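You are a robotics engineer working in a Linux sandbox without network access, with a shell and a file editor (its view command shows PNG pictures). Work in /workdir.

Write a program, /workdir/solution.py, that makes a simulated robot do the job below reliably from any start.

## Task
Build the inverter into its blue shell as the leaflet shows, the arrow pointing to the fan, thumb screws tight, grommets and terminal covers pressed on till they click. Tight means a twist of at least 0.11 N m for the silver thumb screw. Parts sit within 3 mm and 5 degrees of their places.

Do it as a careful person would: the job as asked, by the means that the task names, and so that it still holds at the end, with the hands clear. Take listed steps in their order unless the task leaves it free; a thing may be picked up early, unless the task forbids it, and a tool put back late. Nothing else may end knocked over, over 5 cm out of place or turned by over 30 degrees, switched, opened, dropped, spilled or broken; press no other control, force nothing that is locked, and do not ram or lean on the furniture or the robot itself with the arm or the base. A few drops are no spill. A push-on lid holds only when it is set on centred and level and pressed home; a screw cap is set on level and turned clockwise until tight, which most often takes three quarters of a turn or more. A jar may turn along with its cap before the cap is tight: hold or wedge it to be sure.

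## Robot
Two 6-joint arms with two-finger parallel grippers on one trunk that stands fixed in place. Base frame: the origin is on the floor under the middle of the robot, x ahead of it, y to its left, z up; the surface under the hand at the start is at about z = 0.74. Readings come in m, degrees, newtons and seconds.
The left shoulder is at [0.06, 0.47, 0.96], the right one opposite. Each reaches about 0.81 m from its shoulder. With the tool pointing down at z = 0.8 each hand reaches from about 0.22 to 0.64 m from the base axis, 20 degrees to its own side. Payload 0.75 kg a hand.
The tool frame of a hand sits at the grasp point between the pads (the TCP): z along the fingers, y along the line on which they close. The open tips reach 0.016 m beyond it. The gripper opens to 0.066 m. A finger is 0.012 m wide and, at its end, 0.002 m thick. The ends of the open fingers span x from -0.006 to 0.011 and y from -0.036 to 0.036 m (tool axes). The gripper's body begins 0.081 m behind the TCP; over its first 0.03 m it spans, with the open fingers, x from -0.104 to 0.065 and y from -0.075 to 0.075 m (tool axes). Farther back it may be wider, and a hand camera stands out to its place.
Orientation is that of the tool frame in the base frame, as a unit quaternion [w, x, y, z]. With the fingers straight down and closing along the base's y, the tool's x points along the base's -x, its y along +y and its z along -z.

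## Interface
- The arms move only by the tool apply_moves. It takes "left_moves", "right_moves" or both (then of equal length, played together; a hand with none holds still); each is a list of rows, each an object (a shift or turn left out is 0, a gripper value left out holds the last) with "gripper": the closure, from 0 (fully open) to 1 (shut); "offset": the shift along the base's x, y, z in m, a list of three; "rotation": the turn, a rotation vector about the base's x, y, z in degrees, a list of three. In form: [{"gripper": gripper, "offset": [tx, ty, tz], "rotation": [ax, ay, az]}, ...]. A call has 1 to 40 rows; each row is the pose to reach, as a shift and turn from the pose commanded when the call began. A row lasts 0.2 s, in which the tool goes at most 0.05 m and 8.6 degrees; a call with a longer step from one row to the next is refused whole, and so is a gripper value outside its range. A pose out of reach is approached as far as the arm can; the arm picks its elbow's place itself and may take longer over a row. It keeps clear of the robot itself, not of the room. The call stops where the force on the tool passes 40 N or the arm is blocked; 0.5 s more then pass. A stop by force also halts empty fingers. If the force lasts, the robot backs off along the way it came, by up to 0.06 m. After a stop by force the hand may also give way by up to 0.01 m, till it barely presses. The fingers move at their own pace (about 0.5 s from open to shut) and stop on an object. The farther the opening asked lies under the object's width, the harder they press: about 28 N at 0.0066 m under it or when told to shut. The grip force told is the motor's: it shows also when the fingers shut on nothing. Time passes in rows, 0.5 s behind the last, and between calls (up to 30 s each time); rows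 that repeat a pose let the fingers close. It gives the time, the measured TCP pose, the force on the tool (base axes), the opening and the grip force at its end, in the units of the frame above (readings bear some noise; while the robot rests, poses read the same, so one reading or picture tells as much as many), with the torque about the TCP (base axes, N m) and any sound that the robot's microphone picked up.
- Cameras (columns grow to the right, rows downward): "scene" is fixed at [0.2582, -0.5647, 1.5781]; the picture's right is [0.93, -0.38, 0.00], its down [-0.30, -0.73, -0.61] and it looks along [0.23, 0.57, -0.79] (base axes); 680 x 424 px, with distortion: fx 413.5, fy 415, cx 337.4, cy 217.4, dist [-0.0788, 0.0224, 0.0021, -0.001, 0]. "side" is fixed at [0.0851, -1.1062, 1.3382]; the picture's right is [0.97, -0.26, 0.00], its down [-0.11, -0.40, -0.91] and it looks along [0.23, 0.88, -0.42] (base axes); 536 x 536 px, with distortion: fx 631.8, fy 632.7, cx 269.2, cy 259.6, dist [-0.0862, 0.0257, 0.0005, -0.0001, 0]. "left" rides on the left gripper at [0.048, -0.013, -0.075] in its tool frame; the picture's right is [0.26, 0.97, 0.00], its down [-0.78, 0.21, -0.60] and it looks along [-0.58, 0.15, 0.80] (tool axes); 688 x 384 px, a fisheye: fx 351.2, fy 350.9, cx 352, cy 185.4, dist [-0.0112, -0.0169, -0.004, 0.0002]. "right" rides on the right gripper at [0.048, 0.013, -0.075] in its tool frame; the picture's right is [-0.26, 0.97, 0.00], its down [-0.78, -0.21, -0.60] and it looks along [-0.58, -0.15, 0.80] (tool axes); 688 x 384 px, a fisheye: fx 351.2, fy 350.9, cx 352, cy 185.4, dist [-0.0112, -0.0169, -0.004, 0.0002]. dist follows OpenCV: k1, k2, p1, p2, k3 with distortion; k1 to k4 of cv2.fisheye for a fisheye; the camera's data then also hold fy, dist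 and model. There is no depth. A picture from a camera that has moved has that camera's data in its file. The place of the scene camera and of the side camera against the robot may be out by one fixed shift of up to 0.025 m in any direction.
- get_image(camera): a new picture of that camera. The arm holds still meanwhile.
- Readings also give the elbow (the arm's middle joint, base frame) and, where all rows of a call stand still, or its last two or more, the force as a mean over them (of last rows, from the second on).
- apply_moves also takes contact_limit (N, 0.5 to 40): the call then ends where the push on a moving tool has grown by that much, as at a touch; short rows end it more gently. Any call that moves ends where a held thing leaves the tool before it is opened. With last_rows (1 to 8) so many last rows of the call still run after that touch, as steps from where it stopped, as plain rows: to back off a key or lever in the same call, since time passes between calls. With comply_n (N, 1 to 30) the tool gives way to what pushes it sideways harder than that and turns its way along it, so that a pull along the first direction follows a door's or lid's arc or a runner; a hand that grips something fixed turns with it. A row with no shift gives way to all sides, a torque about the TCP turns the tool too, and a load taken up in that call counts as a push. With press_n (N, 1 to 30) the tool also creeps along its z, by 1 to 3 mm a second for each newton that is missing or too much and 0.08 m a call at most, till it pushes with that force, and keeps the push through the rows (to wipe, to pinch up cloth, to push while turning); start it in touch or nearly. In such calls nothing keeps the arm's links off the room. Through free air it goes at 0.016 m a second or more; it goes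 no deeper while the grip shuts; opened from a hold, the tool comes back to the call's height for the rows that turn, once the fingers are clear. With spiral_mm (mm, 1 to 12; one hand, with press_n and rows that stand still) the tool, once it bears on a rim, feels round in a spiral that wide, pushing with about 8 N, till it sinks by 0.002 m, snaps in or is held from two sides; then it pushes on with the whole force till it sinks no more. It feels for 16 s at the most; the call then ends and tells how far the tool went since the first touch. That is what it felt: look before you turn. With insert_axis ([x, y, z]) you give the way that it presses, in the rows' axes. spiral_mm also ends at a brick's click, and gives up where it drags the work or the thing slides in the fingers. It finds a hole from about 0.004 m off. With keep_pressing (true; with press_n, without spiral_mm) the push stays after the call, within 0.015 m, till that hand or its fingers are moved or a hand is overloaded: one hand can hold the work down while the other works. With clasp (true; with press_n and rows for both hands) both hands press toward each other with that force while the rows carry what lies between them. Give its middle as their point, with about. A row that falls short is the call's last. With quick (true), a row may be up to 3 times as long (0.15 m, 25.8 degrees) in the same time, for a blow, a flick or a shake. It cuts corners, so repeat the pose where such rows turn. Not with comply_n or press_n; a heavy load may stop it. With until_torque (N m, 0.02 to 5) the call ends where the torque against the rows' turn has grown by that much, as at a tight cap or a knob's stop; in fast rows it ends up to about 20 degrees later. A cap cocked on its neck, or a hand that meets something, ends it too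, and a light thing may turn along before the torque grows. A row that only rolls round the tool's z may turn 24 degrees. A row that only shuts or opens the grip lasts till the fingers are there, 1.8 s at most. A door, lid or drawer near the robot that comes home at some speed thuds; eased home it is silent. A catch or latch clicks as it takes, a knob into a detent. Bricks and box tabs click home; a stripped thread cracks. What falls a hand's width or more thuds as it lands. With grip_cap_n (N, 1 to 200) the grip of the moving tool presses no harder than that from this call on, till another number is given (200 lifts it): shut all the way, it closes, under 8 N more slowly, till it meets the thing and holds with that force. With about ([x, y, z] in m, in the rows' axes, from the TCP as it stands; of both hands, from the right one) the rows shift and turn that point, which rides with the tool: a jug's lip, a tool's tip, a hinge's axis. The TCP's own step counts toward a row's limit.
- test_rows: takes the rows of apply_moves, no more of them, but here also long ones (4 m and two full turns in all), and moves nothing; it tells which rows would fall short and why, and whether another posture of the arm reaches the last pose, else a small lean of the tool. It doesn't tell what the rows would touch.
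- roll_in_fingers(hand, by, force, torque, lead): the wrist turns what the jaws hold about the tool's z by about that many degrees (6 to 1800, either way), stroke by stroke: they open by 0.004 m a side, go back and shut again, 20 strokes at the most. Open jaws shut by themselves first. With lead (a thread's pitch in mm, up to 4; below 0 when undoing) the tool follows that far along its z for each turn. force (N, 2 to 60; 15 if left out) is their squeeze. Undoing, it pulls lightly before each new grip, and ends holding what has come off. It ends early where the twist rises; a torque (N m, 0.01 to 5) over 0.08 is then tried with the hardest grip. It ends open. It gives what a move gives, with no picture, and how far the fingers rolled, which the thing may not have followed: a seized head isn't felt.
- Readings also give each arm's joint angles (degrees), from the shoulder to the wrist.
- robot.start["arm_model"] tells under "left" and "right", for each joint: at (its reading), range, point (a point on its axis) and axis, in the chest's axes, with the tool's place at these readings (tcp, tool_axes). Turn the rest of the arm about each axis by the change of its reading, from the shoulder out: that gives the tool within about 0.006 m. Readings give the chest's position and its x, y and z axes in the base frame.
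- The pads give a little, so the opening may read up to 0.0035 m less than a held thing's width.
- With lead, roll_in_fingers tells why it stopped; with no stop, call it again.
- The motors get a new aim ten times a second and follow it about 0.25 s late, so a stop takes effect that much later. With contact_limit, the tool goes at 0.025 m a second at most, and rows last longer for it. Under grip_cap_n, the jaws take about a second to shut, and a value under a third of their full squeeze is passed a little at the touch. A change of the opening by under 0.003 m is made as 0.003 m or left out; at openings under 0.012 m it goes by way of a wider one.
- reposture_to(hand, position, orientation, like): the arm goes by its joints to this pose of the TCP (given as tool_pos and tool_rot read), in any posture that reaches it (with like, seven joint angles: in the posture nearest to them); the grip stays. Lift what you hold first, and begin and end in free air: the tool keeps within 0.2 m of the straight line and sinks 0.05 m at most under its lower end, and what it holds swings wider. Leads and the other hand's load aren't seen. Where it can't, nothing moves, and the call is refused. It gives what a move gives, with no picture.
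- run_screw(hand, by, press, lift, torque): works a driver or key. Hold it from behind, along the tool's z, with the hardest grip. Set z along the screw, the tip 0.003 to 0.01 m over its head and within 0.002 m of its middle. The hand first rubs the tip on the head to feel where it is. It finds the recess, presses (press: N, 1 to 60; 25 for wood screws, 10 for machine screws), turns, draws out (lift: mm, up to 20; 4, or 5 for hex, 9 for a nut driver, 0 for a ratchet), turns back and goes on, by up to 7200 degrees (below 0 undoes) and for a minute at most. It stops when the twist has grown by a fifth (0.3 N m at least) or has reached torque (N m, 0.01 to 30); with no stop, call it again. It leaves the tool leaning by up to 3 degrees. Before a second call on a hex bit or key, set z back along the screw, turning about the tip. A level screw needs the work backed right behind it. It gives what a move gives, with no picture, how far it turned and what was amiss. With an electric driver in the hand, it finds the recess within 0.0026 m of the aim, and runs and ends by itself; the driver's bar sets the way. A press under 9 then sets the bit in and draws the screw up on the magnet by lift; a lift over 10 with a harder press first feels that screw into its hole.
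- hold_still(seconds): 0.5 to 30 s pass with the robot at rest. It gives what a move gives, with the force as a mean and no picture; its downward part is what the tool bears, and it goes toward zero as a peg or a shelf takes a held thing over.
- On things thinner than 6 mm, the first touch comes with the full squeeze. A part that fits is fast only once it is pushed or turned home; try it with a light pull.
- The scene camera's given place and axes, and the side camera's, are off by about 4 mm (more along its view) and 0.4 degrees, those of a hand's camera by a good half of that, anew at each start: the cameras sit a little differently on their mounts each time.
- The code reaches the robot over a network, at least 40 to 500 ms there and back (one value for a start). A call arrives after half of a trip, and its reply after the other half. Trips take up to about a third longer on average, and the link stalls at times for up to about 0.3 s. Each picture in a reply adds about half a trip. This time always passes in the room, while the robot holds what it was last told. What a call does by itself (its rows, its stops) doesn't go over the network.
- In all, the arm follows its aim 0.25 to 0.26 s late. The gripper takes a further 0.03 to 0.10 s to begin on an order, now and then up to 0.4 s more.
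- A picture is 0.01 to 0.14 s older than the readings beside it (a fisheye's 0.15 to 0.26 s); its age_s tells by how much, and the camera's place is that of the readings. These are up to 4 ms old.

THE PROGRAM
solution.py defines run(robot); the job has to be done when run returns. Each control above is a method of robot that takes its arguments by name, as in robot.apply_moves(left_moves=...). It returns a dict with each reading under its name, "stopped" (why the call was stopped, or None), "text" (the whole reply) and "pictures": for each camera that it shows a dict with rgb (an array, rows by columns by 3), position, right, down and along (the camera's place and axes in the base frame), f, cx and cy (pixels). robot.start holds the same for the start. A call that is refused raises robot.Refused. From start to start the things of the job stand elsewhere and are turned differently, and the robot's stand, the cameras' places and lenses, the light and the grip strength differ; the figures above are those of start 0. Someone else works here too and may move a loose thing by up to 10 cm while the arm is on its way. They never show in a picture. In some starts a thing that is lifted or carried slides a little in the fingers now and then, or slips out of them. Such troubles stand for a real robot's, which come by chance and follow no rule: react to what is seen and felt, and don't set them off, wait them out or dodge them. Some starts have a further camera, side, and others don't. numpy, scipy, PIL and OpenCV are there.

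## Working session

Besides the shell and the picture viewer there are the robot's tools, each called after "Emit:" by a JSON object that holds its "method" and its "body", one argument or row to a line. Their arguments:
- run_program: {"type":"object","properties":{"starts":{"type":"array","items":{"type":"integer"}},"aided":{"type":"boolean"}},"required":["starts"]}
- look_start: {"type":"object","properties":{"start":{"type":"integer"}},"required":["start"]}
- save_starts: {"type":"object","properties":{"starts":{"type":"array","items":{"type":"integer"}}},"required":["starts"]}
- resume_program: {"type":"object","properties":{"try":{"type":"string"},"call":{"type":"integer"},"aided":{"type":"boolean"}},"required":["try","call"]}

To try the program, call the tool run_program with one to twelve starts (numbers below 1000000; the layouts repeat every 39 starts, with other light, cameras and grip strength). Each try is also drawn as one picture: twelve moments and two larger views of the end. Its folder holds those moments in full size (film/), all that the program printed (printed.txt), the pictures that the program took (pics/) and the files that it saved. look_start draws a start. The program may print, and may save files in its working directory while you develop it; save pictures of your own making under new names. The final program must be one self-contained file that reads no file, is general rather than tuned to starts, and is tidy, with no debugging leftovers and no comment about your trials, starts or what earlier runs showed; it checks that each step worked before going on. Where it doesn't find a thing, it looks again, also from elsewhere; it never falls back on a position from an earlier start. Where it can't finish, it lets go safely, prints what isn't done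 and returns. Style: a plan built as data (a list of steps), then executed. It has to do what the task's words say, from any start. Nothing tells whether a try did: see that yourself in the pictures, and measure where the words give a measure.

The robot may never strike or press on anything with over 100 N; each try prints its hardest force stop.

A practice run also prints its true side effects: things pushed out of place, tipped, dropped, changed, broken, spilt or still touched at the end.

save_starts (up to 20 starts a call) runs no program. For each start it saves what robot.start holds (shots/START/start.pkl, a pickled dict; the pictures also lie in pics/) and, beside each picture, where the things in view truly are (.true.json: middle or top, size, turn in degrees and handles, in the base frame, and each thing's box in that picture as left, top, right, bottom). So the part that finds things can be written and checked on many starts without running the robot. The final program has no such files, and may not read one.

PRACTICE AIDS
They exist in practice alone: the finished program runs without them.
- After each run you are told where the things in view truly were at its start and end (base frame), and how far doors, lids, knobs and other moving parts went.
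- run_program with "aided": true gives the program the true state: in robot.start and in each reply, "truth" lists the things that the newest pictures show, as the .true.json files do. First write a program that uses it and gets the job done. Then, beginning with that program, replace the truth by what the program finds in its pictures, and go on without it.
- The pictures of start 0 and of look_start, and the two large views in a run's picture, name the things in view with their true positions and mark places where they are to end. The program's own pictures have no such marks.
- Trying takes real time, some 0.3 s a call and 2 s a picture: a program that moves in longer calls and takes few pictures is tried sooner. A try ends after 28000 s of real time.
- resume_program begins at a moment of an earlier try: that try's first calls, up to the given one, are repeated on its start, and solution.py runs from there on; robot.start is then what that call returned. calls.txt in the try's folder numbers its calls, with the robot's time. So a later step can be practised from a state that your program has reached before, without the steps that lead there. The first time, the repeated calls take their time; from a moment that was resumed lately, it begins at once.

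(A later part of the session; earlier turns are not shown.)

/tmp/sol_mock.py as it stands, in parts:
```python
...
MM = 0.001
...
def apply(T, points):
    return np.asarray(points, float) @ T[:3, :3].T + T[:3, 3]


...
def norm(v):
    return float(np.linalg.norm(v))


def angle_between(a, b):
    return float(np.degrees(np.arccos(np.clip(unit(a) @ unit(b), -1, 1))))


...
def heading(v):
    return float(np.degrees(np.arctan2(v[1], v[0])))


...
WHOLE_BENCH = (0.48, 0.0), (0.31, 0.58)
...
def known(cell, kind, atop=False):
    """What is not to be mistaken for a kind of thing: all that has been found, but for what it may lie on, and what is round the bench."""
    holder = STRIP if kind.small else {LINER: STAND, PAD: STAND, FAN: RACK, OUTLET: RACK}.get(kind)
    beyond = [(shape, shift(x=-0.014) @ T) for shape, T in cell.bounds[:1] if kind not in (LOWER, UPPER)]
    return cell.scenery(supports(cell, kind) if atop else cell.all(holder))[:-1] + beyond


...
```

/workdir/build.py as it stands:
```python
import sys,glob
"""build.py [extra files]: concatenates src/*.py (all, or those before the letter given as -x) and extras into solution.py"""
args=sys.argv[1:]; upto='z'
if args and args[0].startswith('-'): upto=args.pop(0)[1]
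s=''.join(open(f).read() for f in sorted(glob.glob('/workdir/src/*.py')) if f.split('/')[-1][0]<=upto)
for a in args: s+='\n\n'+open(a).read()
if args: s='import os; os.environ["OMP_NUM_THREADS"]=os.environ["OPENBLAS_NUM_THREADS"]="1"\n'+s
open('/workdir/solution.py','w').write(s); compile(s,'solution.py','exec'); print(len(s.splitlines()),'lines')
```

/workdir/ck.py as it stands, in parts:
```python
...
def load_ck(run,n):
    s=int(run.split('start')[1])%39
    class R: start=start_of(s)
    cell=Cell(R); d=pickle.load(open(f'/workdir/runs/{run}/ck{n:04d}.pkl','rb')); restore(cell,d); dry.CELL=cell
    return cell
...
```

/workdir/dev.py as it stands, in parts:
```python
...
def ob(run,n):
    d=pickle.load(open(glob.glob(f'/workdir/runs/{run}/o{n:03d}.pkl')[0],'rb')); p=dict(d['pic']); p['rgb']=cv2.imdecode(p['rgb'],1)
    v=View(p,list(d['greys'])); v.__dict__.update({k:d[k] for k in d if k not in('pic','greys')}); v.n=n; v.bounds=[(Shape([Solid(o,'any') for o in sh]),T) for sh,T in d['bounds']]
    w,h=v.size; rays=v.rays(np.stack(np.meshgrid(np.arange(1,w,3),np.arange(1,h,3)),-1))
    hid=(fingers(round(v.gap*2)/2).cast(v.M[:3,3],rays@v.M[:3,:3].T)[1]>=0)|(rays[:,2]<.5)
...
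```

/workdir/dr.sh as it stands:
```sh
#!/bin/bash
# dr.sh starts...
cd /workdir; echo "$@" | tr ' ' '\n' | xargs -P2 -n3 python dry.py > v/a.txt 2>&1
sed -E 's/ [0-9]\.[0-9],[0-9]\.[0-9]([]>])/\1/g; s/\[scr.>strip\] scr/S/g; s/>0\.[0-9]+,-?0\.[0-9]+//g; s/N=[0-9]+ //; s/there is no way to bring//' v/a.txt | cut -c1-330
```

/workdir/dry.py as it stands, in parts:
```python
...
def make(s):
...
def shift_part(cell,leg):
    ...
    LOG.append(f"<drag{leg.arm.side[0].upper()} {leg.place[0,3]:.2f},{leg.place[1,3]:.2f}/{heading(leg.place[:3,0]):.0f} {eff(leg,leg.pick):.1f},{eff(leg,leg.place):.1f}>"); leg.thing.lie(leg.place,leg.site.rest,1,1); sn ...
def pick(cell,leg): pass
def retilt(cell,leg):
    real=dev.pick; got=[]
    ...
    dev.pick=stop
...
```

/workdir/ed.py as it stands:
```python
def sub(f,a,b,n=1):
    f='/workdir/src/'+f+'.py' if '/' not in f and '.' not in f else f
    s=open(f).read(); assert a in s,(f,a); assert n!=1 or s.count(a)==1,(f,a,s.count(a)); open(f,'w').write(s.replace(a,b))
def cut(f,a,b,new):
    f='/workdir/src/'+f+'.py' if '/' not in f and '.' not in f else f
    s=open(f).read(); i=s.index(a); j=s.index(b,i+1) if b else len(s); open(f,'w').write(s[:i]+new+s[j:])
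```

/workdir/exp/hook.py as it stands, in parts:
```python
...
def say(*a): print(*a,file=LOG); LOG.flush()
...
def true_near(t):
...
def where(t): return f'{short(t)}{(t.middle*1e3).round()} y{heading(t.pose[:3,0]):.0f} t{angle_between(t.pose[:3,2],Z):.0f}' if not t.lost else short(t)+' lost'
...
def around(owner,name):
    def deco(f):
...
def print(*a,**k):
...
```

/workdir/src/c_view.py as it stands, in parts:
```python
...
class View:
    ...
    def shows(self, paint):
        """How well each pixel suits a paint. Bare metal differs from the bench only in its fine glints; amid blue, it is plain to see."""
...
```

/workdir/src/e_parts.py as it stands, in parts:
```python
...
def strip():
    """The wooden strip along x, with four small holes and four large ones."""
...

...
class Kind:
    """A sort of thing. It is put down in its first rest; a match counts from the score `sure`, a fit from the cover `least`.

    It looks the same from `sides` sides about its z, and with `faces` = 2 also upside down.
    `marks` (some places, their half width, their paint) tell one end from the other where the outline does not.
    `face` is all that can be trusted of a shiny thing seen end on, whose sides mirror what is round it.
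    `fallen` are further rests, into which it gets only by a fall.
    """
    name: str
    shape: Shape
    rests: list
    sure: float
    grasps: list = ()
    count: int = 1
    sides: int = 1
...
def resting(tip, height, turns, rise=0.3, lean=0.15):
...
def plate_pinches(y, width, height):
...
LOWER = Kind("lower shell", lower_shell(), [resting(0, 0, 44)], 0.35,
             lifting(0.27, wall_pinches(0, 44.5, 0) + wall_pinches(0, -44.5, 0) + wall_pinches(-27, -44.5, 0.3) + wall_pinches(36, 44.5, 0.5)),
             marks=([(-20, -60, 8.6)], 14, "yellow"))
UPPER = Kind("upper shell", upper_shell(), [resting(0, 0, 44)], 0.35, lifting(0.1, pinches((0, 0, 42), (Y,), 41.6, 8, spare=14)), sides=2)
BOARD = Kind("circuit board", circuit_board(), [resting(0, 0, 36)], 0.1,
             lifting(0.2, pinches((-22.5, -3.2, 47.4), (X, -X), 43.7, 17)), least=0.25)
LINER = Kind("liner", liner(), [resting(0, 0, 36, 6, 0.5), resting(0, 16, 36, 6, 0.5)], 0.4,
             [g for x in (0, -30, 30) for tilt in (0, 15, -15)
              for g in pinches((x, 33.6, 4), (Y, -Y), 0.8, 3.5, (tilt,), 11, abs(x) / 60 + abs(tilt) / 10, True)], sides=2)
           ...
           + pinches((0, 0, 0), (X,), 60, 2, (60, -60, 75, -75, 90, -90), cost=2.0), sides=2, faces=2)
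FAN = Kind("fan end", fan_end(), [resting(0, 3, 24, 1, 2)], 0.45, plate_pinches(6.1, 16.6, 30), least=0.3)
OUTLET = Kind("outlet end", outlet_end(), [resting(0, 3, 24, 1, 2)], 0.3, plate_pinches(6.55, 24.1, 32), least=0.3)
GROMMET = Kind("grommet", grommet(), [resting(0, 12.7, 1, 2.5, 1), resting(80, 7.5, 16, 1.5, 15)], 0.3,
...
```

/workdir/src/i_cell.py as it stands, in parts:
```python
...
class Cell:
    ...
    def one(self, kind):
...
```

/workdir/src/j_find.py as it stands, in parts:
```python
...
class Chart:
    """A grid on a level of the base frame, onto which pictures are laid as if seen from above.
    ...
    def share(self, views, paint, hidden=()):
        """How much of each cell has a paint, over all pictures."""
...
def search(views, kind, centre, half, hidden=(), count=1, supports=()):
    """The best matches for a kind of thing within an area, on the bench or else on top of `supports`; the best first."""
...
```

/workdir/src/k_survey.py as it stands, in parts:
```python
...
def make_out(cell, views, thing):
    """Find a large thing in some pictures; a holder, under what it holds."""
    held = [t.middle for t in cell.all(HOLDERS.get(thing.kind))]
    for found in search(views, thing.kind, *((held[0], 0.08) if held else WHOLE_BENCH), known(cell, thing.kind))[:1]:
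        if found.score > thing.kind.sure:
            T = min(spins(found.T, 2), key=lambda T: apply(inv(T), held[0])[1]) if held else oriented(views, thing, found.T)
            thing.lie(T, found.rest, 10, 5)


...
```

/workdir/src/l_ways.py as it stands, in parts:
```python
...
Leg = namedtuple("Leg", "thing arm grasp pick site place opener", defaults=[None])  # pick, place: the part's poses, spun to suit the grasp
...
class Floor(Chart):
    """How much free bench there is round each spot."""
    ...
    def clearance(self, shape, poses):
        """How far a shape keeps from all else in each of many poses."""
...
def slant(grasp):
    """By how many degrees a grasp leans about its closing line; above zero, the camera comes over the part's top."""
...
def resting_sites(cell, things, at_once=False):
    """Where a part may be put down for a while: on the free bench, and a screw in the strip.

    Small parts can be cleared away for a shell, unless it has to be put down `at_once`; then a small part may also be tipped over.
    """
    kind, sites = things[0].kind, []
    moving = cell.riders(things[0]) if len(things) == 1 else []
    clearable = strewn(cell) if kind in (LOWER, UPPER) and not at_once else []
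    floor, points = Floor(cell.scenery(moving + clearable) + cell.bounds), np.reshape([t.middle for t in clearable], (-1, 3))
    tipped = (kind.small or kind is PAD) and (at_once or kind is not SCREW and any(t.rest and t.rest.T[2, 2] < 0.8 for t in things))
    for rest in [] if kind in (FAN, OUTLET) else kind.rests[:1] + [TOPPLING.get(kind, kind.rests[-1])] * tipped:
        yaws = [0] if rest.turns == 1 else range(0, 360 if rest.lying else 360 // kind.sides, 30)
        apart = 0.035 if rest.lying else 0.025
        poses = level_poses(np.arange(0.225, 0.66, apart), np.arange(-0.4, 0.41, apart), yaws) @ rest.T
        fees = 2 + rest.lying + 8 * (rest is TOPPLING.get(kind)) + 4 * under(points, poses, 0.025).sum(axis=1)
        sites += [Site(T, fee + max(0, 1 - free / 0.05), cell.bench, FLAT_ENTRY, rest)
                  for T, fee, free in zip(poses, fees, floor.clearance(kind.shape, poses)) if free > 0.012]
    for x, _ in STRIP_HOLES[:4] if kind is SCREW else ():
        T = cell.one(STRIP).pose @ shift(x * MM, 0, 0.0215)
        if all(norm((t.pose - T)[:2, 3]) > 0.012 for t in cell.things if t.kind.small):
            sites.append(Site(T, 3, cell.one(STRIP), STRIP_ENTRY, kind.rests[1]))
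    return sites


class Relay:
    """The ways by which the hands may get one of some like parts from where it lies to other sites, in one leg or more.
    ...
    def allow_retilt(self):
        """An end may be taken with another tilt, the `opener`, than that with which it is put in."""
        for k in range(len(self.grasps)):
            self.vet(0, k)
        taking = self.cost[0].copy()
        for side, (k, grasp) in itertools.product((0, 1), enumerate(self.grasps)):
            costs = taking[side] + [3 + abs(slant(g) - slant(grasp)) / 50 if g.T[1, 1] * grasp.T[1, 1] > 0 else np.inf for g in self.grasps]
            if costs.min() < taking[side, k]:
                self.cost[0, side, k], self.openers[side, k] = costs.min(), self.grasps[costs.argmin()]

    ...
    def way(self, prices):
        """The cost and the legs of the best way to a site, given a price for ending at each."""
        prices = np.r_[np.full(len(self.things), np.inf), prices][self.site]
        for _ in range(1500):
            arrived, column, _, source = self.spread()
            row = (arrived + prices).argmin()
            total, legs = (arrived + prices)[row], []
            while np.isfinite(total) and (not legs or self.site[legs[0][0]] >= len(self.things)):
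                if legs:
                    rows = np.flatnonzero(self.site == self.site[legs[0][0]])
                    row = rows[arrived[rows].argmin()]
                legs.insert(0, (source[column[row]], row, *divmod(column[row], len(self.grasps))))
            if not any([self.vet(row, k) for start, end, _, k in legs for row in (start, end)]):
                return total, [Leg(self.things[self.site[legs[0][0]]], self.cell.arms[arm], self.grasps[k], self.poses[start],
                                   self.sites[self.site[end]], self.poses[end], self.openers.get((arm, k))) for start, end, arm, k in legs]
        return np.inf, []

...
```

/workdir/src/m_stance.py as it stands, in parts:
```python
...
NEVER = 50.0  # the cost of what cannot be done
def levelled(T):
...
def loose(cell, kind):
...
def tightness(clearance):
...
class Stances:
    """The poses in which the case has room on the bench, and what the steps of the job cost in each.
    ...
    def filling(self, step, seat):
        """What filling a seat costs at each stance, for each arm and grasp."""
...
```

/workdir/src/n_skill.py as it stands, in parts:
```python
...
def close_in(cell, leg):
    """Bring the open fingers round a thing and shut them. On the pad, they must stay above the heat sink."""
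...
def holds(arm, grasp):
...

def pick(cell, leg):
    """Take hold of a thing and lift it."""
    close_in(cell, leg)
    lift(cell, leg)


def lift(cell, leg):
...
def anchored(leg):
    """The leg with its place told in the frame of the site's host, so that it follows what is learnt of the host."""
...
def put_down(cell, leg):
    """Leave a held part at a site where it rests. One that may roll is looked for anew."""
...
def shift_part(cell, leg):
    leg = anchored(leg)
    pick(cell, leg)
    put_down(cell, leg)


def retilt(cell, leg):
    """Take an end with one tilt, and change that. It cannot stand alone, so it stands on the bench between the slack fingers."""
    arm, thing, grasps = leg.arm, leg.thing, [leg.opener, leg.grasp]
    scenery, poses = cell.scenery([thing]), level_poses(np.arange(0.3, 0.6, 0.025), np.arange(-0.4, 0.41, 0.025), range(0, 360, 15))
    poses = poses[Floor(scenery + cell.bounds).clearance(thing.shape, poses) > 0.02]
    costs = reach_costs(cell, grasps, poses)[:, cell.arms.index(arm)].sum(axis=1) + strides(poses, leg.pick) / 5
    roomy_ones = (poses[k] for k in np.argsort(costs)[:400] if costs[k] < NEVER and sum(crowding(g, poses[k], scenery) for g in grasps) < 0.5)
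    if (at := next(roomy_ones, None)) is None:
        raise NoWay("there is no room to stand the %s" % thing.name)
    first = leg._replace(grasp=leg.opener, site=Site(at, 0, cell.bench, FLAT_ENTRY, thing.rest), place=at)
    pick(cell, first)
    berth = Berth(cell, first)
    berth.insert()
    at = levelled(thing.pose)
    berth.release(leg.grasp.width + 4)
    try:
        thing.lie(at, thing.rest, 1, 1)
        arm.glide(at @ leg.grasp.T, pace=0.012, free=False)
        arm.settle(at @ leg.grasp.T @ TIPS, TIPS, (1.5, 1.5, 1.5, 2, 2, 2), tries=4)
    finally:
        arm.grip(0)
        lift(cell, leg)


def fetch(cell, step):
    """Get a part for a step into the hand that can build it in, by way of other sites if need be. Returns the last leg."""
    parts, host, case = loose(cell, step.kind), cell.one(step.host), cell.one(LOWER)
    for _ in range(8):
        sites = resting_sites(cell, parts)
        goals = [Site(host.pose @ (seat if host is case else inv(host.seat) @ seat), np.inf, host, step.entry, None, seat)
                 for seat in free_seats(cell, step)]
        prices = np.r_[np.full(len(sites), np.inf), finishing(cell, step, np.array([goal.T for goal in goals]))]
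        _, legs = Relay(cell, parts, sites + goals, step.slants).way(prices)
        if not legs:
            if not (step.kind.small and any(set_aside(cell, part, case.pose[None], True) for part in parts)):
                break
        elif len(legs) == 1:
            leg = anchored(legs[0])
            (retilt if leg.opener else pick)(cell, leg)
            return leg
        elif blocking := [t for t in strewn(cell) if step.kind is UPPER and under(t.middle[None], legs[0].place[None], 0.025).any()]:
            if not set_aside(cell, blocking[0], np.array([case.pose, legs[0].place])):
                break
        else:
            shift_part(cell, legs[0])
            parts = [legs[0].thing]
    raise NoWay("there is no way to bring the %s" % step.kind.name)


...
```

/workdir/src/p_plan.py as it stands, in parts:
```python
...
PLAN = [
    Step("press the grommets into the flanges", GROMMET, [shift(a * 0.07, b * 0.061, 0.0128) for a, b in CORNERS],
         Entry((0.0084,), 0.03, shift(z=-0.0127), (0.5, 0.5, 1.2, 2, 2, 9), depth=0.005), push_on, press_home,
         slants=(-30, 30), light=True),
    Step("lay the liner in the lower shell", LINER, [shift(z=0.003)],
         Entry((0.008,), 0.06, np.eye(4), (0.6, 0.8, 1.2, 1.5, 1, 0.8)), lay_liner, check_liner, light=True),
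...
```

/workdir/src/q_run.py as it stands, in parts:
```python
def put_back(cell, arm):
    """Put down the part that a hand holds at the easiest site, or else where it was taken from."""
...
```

```bash
cd /workdir && sed -i 's/resting(0, 3, 24, 1, 2)\], 0.45,/resting(0, 3, 24, 1, 2)], 0.35,/' src/e_parts.py; cat > /tmp/t3.py <<'E'
from ck import *
run='044_start68'; V=[ob(run,n) for n in range(1,19)]; at=np.array([.567,-.12,.77])
V=sorted(V,key=lambda v:norm(v.T[:3,3]-at)+.2*np.radians(angle_between(at-v.T[:3,3],v.T[:3,2])))[:3]
ims=[np.hstack([v.rgb[:,:,::-1],cv2.cvtColor(np.uint8(v.shows('black')*v.clear),cv2.COLOR_GRAY2BGR)]) for v in V]
cv2.imwrite('v/see.png',cv2.resize(np.vstack(ims),None,fx=.75,fy=.75))
E
PYTHONPATH=$PYTHONPATH:. python /tmp/t3.py; sed -n '/def shows/,/^    def [a-z]*(self, [a-z]*):$/p' src/c_view.py | head -50
```

```text
    def shows(self, paint):
        """How well each pixel suits a paint. Bare metal differs from the bench only in its fine glints; amid blue, it is plain to see."""
        if paint not in self.paints:
            like = likeness(paint, self.colour)
            if paint == "silver":
                fine = cv2.GaussianBlur(self.light, (0, 0), 0.6)
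                glints = cv2.GaussianBlur(np.abs(fine - cv2.GaussianBlur(fine, (0, 0), 1.6)), (0, 0), 1.2)
                apart = cv2.erode(np.uint8(cv2.GaussianBlur(like * (self.light > -1.05), (0, 0), 1.5) > 0.6) * self.clear, np.ones((7, 7)))
                glints = cv2.morphologyEx(np.clip(glints / np.median(glints) / 1.3 - 1.35, 0, 1) * apart, cv2.MORPH_CLOSE, np.ones((5, 5)))
                like = np.maximum(glints, like * (cv2.blur(self.shows("blue"), (61, 61)) > 135))
            if paint == "pale":  # in an overexposed spot, the hue is lost
                like = np.maximum(like, (self.rgb.max(axis=2) > 247) * likeness("white", self.colour / 1.15))
            self.paints[paint] = np.uint8(255 * like)
        return self.paints[paint]


# Each paint: its hue (degrees) and how far that may be off, its range of saturation, its range of brightness.
PAINTS = {
    "blue": (221, 12, (0.42, 1.0), (0.12, 9.0)),
    "yellow": (52, 13, (0.35, 1.0), (0.55, 9.0)),
    "brass": (42, 12, (0.2, 1.0), (0.15, 9.0)),
    "wood": (30, 8, (0.32, 1.0), (0.15, 9.0)),
    "red": (356, 12, (0.50, 1.0), (0.30, 9.0)),
    "pink": (342, 14, (0.17, 0.62), (0.65, 9.0)),
    "green": (140, 32, (0.28, 1.0), (0.10, 9.0)),
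    "pale": (66, 26, (0.08, 0.30), (0.75, 9.0)),
    "silver": (0, 180, (0.0, 0.30), (0.15, 9.0)),
    "white": (0, 180, (0.0, 0.20), (1.05, 9.0)),
    "copper": (26, 8, (0.40, 1.0), (0.3, 9.0)),
    "black": (0, 180, (0.0, 0.42), (0.0, 0.52)),
    "bench": (0, 180, (0.0, 0.11), (0.5, 1.45)),
    "paper": (0, 180, (0.0, 0.22), (1.3, 9.0)),
    "any": (0, 180, (0.0, 1.0), (0.0, 9.0)),
}


def likeness(paint, colour):
    """How well colours (last axis) suit a paint, from 0 to 1."""
    hue, spread, saturation, brightness = PAINTS[paint]
    h, s, v = np.moveaxis(cv2.cvtColor(np.ascontiguousarray(colour, np.float32), cv2.COLOR_RGB2HSV), -1, 0)

    def ramp(x):
        return np.clip(0.5 + x, 0, 1)

    return (ramp((1.5 * spread - np.abs(wrap(h - hue))) / spread)
            * ramp((s - saturation[0]) / (0.5 * saturation[0]) if saturation[0] else 1) * ramp((saturation[1] - s) / 0.15 if saturation[1] < 1 else 1)
            * ramp((v - brightness[0]) / (0.5 * brightness[0]) if brightness[0] else 1) * ramp((brightness[1] - v) / 0.3))
```

View /workdir/v/see.png

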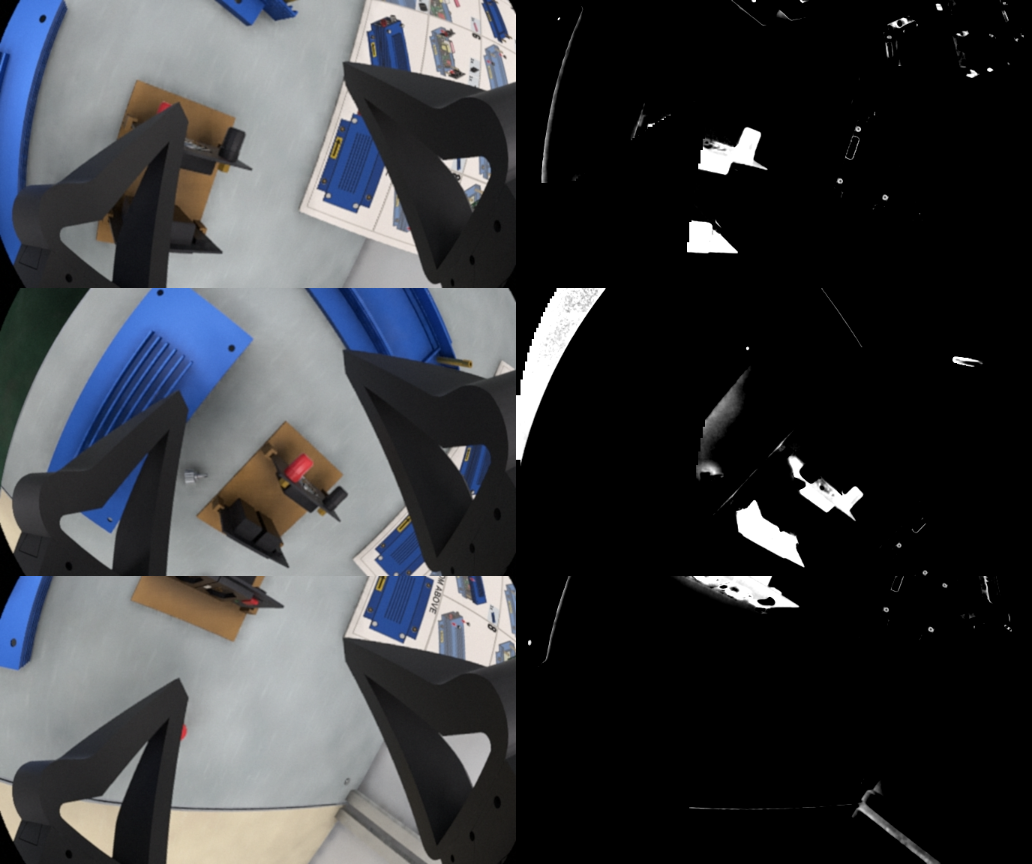

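```bash
cd /workdir && cat > /tmp/e5.py <<'E'
from ed import *
sub('k_survey','''    """Find a large thing in some pictures; a holder, under what it holds."""''','''    """Find a large thing in some pictures; a holder, under what it holds. The red terminal tells the fan end from the other one."""
    def worth(found):
        red = Chart(apply(found.T, (0.0271, -0.013, 0.047)), 0.005, MM).share(views, "red").mean() if thing.kind is FAN else 0
        return -found.gain * max(found.score, 0) * (0.2 + red)
''')
sub('k_survey','''    for found in search(views, thing.kind, *((held[0], 0.08) if held else WHOLE_BENCH), known(cell, thing.kind))[:1]:''','''    for found in sorted(search(views, thing.kind, *((held[0], 0.08) if held else WHOLE_BENCH), known(cell, thing.kind)), key=worth)[:1]:''')
E
PYTHONPATH=$PYTHONPATH:. python /tmp/e5.py; cat > /tmp/t2.py <<'E'
from ck import *
for D in sorted(glob.glob('/workdir/runs/044_*')):
    run=D.split('/')[-1]; f=sorted(glob.glob(D+'/ck*.pkl'))[0]; cell=load_ck(run,int(f[-8:-4]))
    V=[ob(run,n) for n in range(1,19)]
    hid=[(t.shape,t.pose) for t in cell.things if t.kind in(LOWER,UPPER,LINER,BOARD)]+cell.bounds
    F=search(V,FAN,*WHOLE_BENCH,hid)
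    print(run[-2:],' '.join(f'{m.score:.2f}/{m.gain*1e6:.0f} r{Chart(apply(m.T,(0.0271,-0.013,0.047)),0.005,MM).share(V,"red").mean():.2f}' for m in F[:2]),end=' | ')
E
PYTHONPATH=$PYTHONPATH:. python /tmp/t2.py; sleep 100; cat v/dr1.txt
```

```text
43 0.69/3474 r0.80 0.40/2136 r0.00 | 49 0.60/2056 r0.69 0.28/950 r0.00 | 54 0.76/4752 r0.83 0.44/1285 r0.00 | 56 0.43/2050 r0.51 0.26/818 r0.00 | 60 0.82/4849 r0.92 0.38/1395 r0.00 | 62 0.75/4282 r0.87 0.26/1270 r0.00 | 66 0.73/4082 r0.65 0.24/1115 r0.00 | 68 0.36/2035 r0.00 0.40/1334 r0.66 | 70 0.61/3141 r0.68 0.27/1611 r0.06 | 73 0.42/2435 r0.73 0.23/863 r0.00 | 75 0.68/3861 r0.90 0.44/1795 r0.00 | 76 0.77/5065 r0.87 0.31/1345 r0.00 | 4 188 40s worst=2.9 groL groL [sheL/90] [groL] groL [groL] groL linL [sheL/0] cirL15 theL-15 fanR30 [scrR] [scrR>strip] [covR] <dragL 0.47,0.04/-105> outR-10 uppR30:0.3,2.9 scrL20 <dragL 0.47,0.16/90> scrL55 [scrL] scrL55 [scrR*] scrL55 redR45 blaR-50
13 178 45s worst=0.9 groL [sheL/-30] groL [groL] [sheL/30] groL [sheL/90] groL linL [sheL/0] cirL theL fanR30 [scrR] [scrR] [covR] <dragL 0.46,0.00/-90> outR-10 uppR30 scrR45 scrL55 [scrL] scrL45 [scrR] scrR45 [covR] redL-45 [covR] blaL-45
6 221 69s worst=1.0 [scrL>strip] groL groL [groL] groL [groL] [sheL/-15] [groL] groL linL cirL theL fanR-30 [scrR] [covR] <dragL 0.43,0.06/-105> outR uppR30 scrL20 [scrL] scrL45 [scrR] scrL55 [scrL*] [scrR] scrR45 [covR] redL-45 [covR] blaL-45
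17 178 68s worst=3.2 <dragL 0.57,0.10/150> groL [groR] groL [groR] [scrL] [groR*] [scrR] [sheL/90] groR [sheR/60 16.2,0.9] [sheR/0] [groL] groR [covR] [sheR/0] [linL] linR-15:1.1,1.1 [sheR/90 0.4,26.9] [sheL/75] cirL-30 <dragL 0.55,0.10/0> [padL] theL-15 fanR40:1.2,1.7 <dragL 0.51,-0.02/-90> outR-10 uppR30:0.3,3.2 scrL55:0.5,1.3
25 193 34s worst=2.9 groL groL [groL] groL [sheL/90] [groL] groL linL [sheL/0] cirL15 theL-15 fanR30 [scrR] [covR] <dragL 0.47,0.04/-105> outR-10 uppR30:0.3,2.9 scrR45 scrL55:2.8,1.0 <dragL 0.47,0.14/90> [scrL] scrL55 [scrL*] scrR45 redR45 blaR-50
10 221 44s worst=3.2 [sheL/180 25.9,0.3] groL [scrL] [sheL/165] [groR] groL [groR] [sheL/90] groR [groR] [scrR>strip] [covR] [sheR/75 25.3,0.3] groR [sheR/90] linL15:1.1,2.1 [sheL/75] cirL30 <dragL 0.55,0.10/0> [padL] theL-15 fanR40:1.2,1.7 <dragL 0.51,-0.02/-90> outR-10 uppR30:0.3,3.2 scrR20 scrL55 <dragL 0.55,0.00/0> <dragR 0.
26 216 51s worst=4.9 [scrL*] groL groL groL [scrL*] [sheL/0] groR linL cirL15 theL fanR-10 <dragL 0.45,0.06/-120> outR uppR-30:0.3,4.9 scrR55 [scrL] scrL45 [scrR] scrR45 <dragL 0.50,0.10/0> [scrR] scrL45 redR45 blaR45:0.9,1.0
37 209 49s worst=34.2 groL groL [sheL/-90] groL [groL] groL linL [sheL/0] cirL15 [padL] theL-15 fanR30 [covR] <dragL 0.46,0.10/-90> outR20 [scrL] [sheR] uppL30:34.2,0.3 scrL45 scrL55:1.1,0.9 <dragL 0.52,0.16/-150> scrR45 [scrL*] scrL55 <dragL 0.49,0.12/105> redR-50 blaR-50
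29 216 37s worst=1.9 [covR] groL groL [sheL/-135] groL [sheL/-45] groL [sheL/-150] linL cirL-15 [covR] <dragL 0.50,0.06/135> [padL] theL-30 (rt20 0.2,0.2,1.0) fanR-40:0.2,1.2 (rt-10 0.1,0.0,1.0) outR40:0.1,1.9 [covR] [sheR] [sheL 34.2,0.3] uppL-15 scrL55 [scrR] scrR45 [scrL] <dragL 0.51,0.16/60> scrR45 <dragL 0.52,0.12/15> [scrL
19 245 41s worst=2.4 groL groL [groL] groL [scrR] [covR] [sheL/180] [groR] groL linL cirL [padL] theL15 (rt0 0.0,0.0,1.0) fanR40:0.0,2.4 outR [sheR] uppR30 [scrR] scrR45 [scrR] scrR45 <dragL 0.39,0.16/105> scrL55 [scrL] scrL45 redR-45 blaR45
36 226 44s worst=1.4 [scrL] groL groL groL [groL] [sheL/0] [groL] groL linL cirL [padL] theL fanR30 [scrL] [scrR] [covR] <dragL 0.41,0.04/-90> outR uppR-30 scrL55 scrR55:1.3,1.0 [scrL] scrL45 [scrR] scrR45 redL35:0.4,1.4 [covR] blaL-45
21 255 40s worst=0.9 [scrL*] groL groL [groL] groL [scrR>strip] [sheL/150] [groL] groL linL cirL theL-15 (rt0 0.1,0.0,0.4) fanR-30 outR-20 [sheR] uppL30 scrL20 scrR45 <dragL 0.39,0.16/105> [scrL] scrL45 [scrL*] [scrR] scrR45 redR-45 blaR-45
```

```bash
cd /workdir && cat > /tmp/t4.py <<'E'
from dry import *
for s in map(int,sys.argv[1:]):
    cell=make(s); st=Stances(cell); case=cell.one(LOWER); st.poses=np.vstack([st.grid,levelled(case.pose)[None]])
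    C={}
    for step in PLAN[2:7]:
        parts=loose(cell,step.kind); held=Relay(cell,parts,resting_sites(cell,parts)).holds(vetted=False)
        C[step.kind.name[:3]]=np.minimum((st.filling(step,step.seats[0])+held).min(axis=(1,2)),NEVER)[:-1]
    up=cell.one(UPPER); h=tightness(Floor([(up.shape,up.pose)]).clearance(LOWER.shape,st.grid))
    for name,tot in (('free',C['the']+C['fan']+C['out']+C['upp']+h),('no lid',C['the']+C['fan']+C['out'])):
        for k in np.argsort(tot)[:2]: print(s,name,st.grid[k][:2,3],round(heading(st.grid[k][:3,0])),{n:round(float(c[k]),1) for n,c in C.items()},h[k].round(1))
E
PYTHONPATH=$PYTHONPATH:. python /tmp/t4.py 13 4 6 10 26 36 37; python - <<'E'
import cv2,numpy as np
ims=[cv2.imread(f'/workdir/v/dry{s}.png') for s in (13,4,6,10,26,36)]
w=ims[0].shape[1]//4; h=min(i.shape[0] for i in ims); 
import itertools
hh=[i.shape[0] for i in ims]; import math; h=math.gcd(*hh); h=h if h<400 else h//2
cv2.imwrite('/workdir/v/see.png',np.vstack([np.hstack([i[:h,:w] for i in ims[:3]]),np.hstack([i[:h,:w] for i in ims[3:]])])); print(w,h)
E
```

```text
13 free [0.48 0.  ] 75 {'cir': 28.4, 'the': 0.6, 'fan': 0.3, 'out': 50.0, 'upp': 0.6} 0.2
13 free [ 0.5  -0.02] 0 {'cir': 28.6, 'the': 0.6, 'fan': 0.3, 'out': 50.0, 'upp': 0.8} 0.0
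13 no lid [ 0.39 -0.2 ] -105 {'cir': 50.0, 'the': 3.0, 'fan': 0.3, 'out': 1.0, 'upp': 0.0} inf
13 no lid [ 0.41 -0.26] -60 {'cir': 50.0, 'the': 3.0, 'fan': 0.3, 'out': 1.0, 'upp': 0.0} inf
4 free [ 0.39 -0.16] -90 {'cir': 50.0, 'the': 2.6, 'fan': 0.4, 'out': 1.1, 'upp': 0.0} 0.0
4 free [ 0.4  -0.14] -105 {'cir': 50.0, 'the': 2.6, 'fan': 0.4, 'out': 1.1, 'upp': 0.0} 0.0
4 no lid [ 0.41 -0.16] -90 {'cir': 50.0, 'the': 2.6, 'fan': 0.4, 'out': 1.1, 'upp': 0.0} 0.0
4 no lid [ 0.41 -0.16] -75 {'cir': 50.0, 'the': 2.6, 'fan': 0.4, 'out': 1.1, 'upp': 0.0} 0.0
6 free [ 0.5 -0.3] 0 {'cir': 50.0, 'the': 2.7, 'fan': 0.1, 'out': 1.1, 'upp': 0.0} 0.1
6 free [ 0.49 -0.3 ] 0 {'cir': 50.0, 'the': 2.7, 'fan': 0.1, 'out': 0.9, 'upp': 0.0} 0.5
6 no lid [ 0.35 -0.14] -75 {'cir': 50.0, 'the': 0.6, 'fan': 0.1, 'out': 0.8, 'upp': 0.0} inf
6 no lid [ 0.36 -0.14] -75 {'cir': 50.0, 'the': 0.7, 'fan': 0.1, 'out': 0.8, 'upp': 0.0} inf
10 free [ 0.49 -0.16] -105 {'cir': 50.0, 'the': 4.5, 'fan': 0.9, 'out': 1.1, 'upp': 0.0} 0.0
10 free [ 0.5  -0.14] -105 {'cir': 50.0, 'the': 4.5, 'fan': 2.8, 'out': 1.1, 'upp': 0.0} 0.0
10 no lid [ 0.46 -0.26] -90 {'cir': 50.0, 'the': 4.5, 'fan': 0.3, 'out': 1.1, 'upp': 0.0} inf
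10 no lid [ 0.46 -0.26] -105 {'cir': 50.0, 'the': 4.5, 'fan': 0.3, 'out': 1.1, 'upp': 0.0} inf
26 free [ 0.53 -0.3 ] 0 {'cir': 50.0, 'the': 2.7, 'fan': 0.1, 'out': 5.3, 'upp': 0.0} 0.4
26 free [ 0.53 -0.3 ] 180 {'cir': 50.0, 'the': 2.7, 'fan': 5.7, 'out': 0.8, 'upp': 0.0} 0.4
26 no lid [ 0.35 -0.14] -75 {'cir': 50.0, 'the': 0.6, 'fan': 0.1, 'out': 0.8, 'upp': 0.0} inf
26 no lid [ 0.36 -0.14] -75 {'cir': 50.0, 'the': 0.7, 'fan': 0.1, 'out': 0.8, 'upp': 0.0} inf
36 free [0.46 0.06] 150 {'cir': 16.0, 'the': 3.5, 'fan': 5.1, 'out': 4.8, 'upp': 25.9} 0.0
36 free [0.47 0.06] 150 {'cir': 29.7, 'the': 3.6, 'fan': 5.2, 'out': 4.8, 'upp': 26.0} 0.0
36 no lid [ 0.32 -0.26] -90 {'cir': 50.0, 'the': 3.9, 'fan': 0.1, 'out': 0.8, 'upp': 0.0} inf
36 no lid [ 0.32 -0.24] -90 {'cir': 50.0, 'the': 3.9, 'fan': 0.1, 'out': 0.8, 'upp': 0.0} inf
37 free [ 0.6  -0.24] 0 {'cir': 50.0, 'the': 3.5, 'fan': 1.2, 'out': 50.0, 'upp': 0.1} 0.0
37 free [ 0.6  -0.26] 0 {'cir': 50.0, 'the': 3.5, 'fan': 1.2, 'out': 50.0, 'upp': 0.1} 0.0
37 no lid [ 0.41 -0.14] -105 {'cir': 50.0, 'the': 3.5, 'fan': 1.2, 'out': 1.5, 'upp': 0.0} inf
37 no lid [ 0.41 -0.12] -105 {'cir': 50.0, 'the': 3.5, 'fan': 1.2, 'out': 1.5, 'upp': 0.0} inf
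336 201
```

View /workdir/v/see.png

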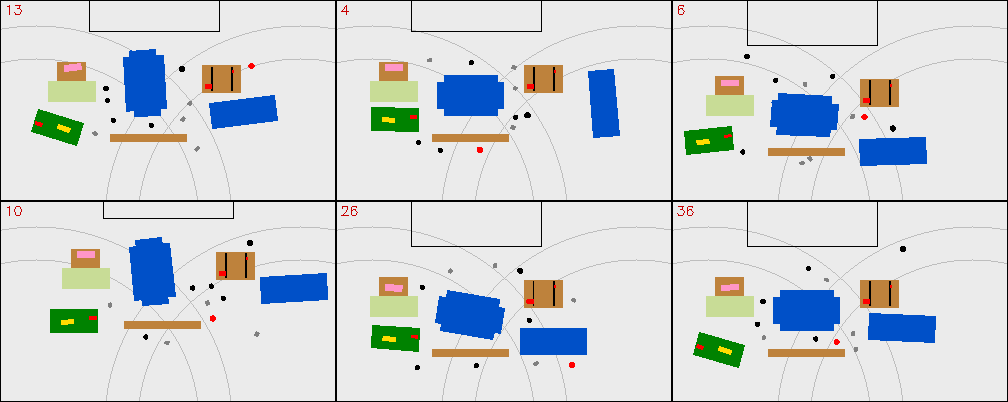

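```bash
cd /workdir && cat > /tmp/e6.py <<'E'
from ed import *
sub('e_parts','''plate_pinches(6.55, 24.1, 32), least=0.3)''','''plate_pinches(6.55, 24.1, 32), least=0.3,
              fallen=(resting(-16.8, 0.3, 24, 0.5, 2),))''')
sub('e_parts','''`fallen` are further rests, into which it gets only by a fall.''','''`fallen` are further rests, into which it gets only once it has been handled.''')
sub('l_ways','''    for rest in [] if kind in (FAN, OUTLET) else kind.rests[:1]''','''    for rest in kind.fallen if kind in (FAN, OUTLET) else kind.rests[:1]''')
sub('l_ways','fees = 2 + rest.lying + 8 *','fees = 2 + rest.lying + 3 * (kind is OUTLET) + 8 *')
sub('l_ways','''    """Where a part may be put down for a while: on the free bench, and a screw in the strip.
''','''    """Where a part may be put down for a while: on the free bench, and a screw in the strip. The outlet end leans on its sockets.
''')
sub('n_skill','''            shift_part(cell, legs[0])
            parts = [legs[0].thing]''','''            shift_part(cell, legs[0])
            parts = [legs[0].thing]''')
sub('n_skill','''    leg = anchored(leg)
    pick(cell, leg)
    put_down(cell, leg)''','''    leg = anchored(leg)
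    pick(cell, leg)
    put_down(cell, leg)''')
sub('n_skill','''    """Take hold of a thing and lift it."""
    close_in(cell, leg)
''','''    """Take hold of a thing and lift it."""
    if leg.opener:
        return retilt(cell, leg)
    close_in(cell, leg)
''')
sub('n_skill','(retilt if leg.opener else pick)(cell, leg)','pick(cell, leg)')
sub('n_skill','first = leg._replace(grasp=leg.opener, site=','first = leg._replace(grasp=leg.opener, opener=None, site=')
sub('l_ways','self.openers.get((arm, k))) for start, end, arm, k in legs]','self.openers.get((start, arm, k)))\n                               for start, end, arm, k in legs]')
sub('l_ways','self.openers[side, k] =','self.openers[0, side, k] =')
sub('dry.py','def pick(cell,leg): pass','def pick(cell,leg):\n    if leg.opener: retilt(cell,leg)')
E
PYTHONPATH=$PYTHONPATH:. python /tmp/e6.py; cat > exp/prop.py <<'E'
@around(None,'carry_out')
def _(old,cell,stances,steps):
    if steps[0].kind is not FAN: return
    fan,out=cell.one(FAN),cell.one(OUTLET); R=cell.arms[1]
    sites=resting_sites(cell,[out]); P=np.array([s.T[:3,3] for s in sites])
    for goal in ((.36,0),(.36,.2)):
        sites=resting_sites(cell,[out]); P=np.array([s.T[:3,3] for s in sites])
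        c,legs=Relay(cell,[out],sites).way(np.linalg.norm(P[:,:2]-goal,axis=1)*60); say(c,len(legs))
        shift_part(cell,legs[0]); say('  propped',where(out),true_near(out))
    r=Relay(cell,[fan],[]); k=int(r.cost[0,1].argmin()); g=FAN.grasps[k]
    g2=next(x for x in FAN.grasps if x.T[1,1]*g.T[1,1]>0 and abs(slant(x)-slant(g))==30)
    leg=Leg(fan,R,g2,fan.pose,None,None,g); pick(cell,leg); say(true_near(fan)); put_back(cell,R); say(where(fan),true_near(fan))
E
cat exp/hook.py exp/prop.py > /tmp/h2.py; python build.py /tmp/h2.py; grep -B1 -E "take fan" runs/044_start66/log.txt runs/044_start70/log.txt | cut -c1-120; (./dr.sh 4 6 10 13 17 25 26 36 37 > v/dr1.txt 2>&1 &)
```

```text
3370 lines
runs/044_start66/log.txt-CHECKPOINT 542 1073.0
runs/044_start66/log.txt:== t=1073 c=542 cpu=100 take fan[ 469. -253.  771.] y179 t3 right tilt 0 w 16.6 q [25.  34.5 93
--
runs/044_start70/log.txt-CHECKPOINT 841 1744.2
runs/044_start70/log.txt:== t=1744 c=841 cpu=192 take fan[ 519. -203.  771.] y-179 t4 right tilt 0 w 16.6 q [28.6 45.4 7
```

Emit:
{"method": "resume_program", "body": {
  "try": "runs/044_start66",
  "call": 542,
  "aided": true
}}

```text
start 66: the program ran to its end; ended at 1226 s after 84 calls; force stops 0; side effects: none; picture: runs/046_start66/film.png
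truly, at the start (base frame, m): blue lower shell middle [0.388, -0.063, 0.769], turned 91.0 degrees; pale green insulating liner middle [0.425, 0.245, 0.758], turned -90.0 degrees; tested circuit board middle [0.298, 0.236, 0.764], turned -19.0 degrees; pink thermal pad middle [0.49, 0.241, 0.745], turned -88.0 degrees; blue finned upper shell middle [0.344, -0.472, 0.761], turned 94.0 degrees; black fan end middle [0.47, -0.248, 0.771], turned -180.0 degrees; black outlet end middle [0.47, -0.32, 0.77], turned 0.0 degrees; black rubber grommet middle [0.54, -0.044, 0.749], turned 99.0 degrees; silver thumb screw middle [0.323, 0.105, 0.747], turned 103.0 degrees; black rubber grommet middle [0.537, 0.005, 0.749], turned -156.0 degrees; silver thumb screw middle [0.258, -0.213, 0.747], turned -85.0 degrees; black rubber grommet middle [0.218, 0.037, 0.749], turned 100.0 degrees; silver thumb screw middle [0.402, 0.094, 0.747], turned -140.0 degrees; black rubber grommet middle [0.21, -0.059, 0.749], turned -29.0 degrees; silver thumb screw middle [0.354, -0.299, 0.747], turned -62.0 degrees; black terminal cover middle [0.659, -0.303, 0.749], turned 76.0 degrees
truly, at the end (base frame, m): blue lower shell middle [0.362, 0.011, 0.769], turned 91.0 degrees; pale green insulating liner middle [0.363, 0.011, 0.745], turned -89.0 degrees; tested circuit board middle [0.363, 0.011, 0.771], turned -179.0 degrees; pink thermal pad middle [0.334, -0.013, 0.797], turned 91.0 degrees; blue finned upper shell middle [0.344, -0.472, 0.761], turned 94.0 degrees; black fan end middle [0.47, -0.249, 0.771], turned 180.0 degrees; black outlet end middle [0.36, 0.207, 0.765], turned -89.0 degrees; black rubber grommet middle [0.303, -0.06, 0.75], turned 79.0 degrees; silver thumb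 screw middle [0.297, -0.193, 0.747], turned -180.0 degrees; black rubber grommet middle [0.421, 0.083, 0.75], turned -108.0 degrees; silver thumb screw middle [0.258, -0.213, 0.747], turned -85.0 degrees; black rubber grommet middle [0.3, 0.08, 0.75], turned -97.0 degrees; silver thumb screw middle [0.261, -0.149, 0.755], turned 73.0 degrees; black rubber grommet middle [0.425, -0.057, 0.75], turned 153.0 degrees; silver thumb screw middle [0.354, -0.299, 0.747], turned -62.0 degrees; black terminal cover middle [0.659, -0.303, 0.749], turned 76.0 degrees
```

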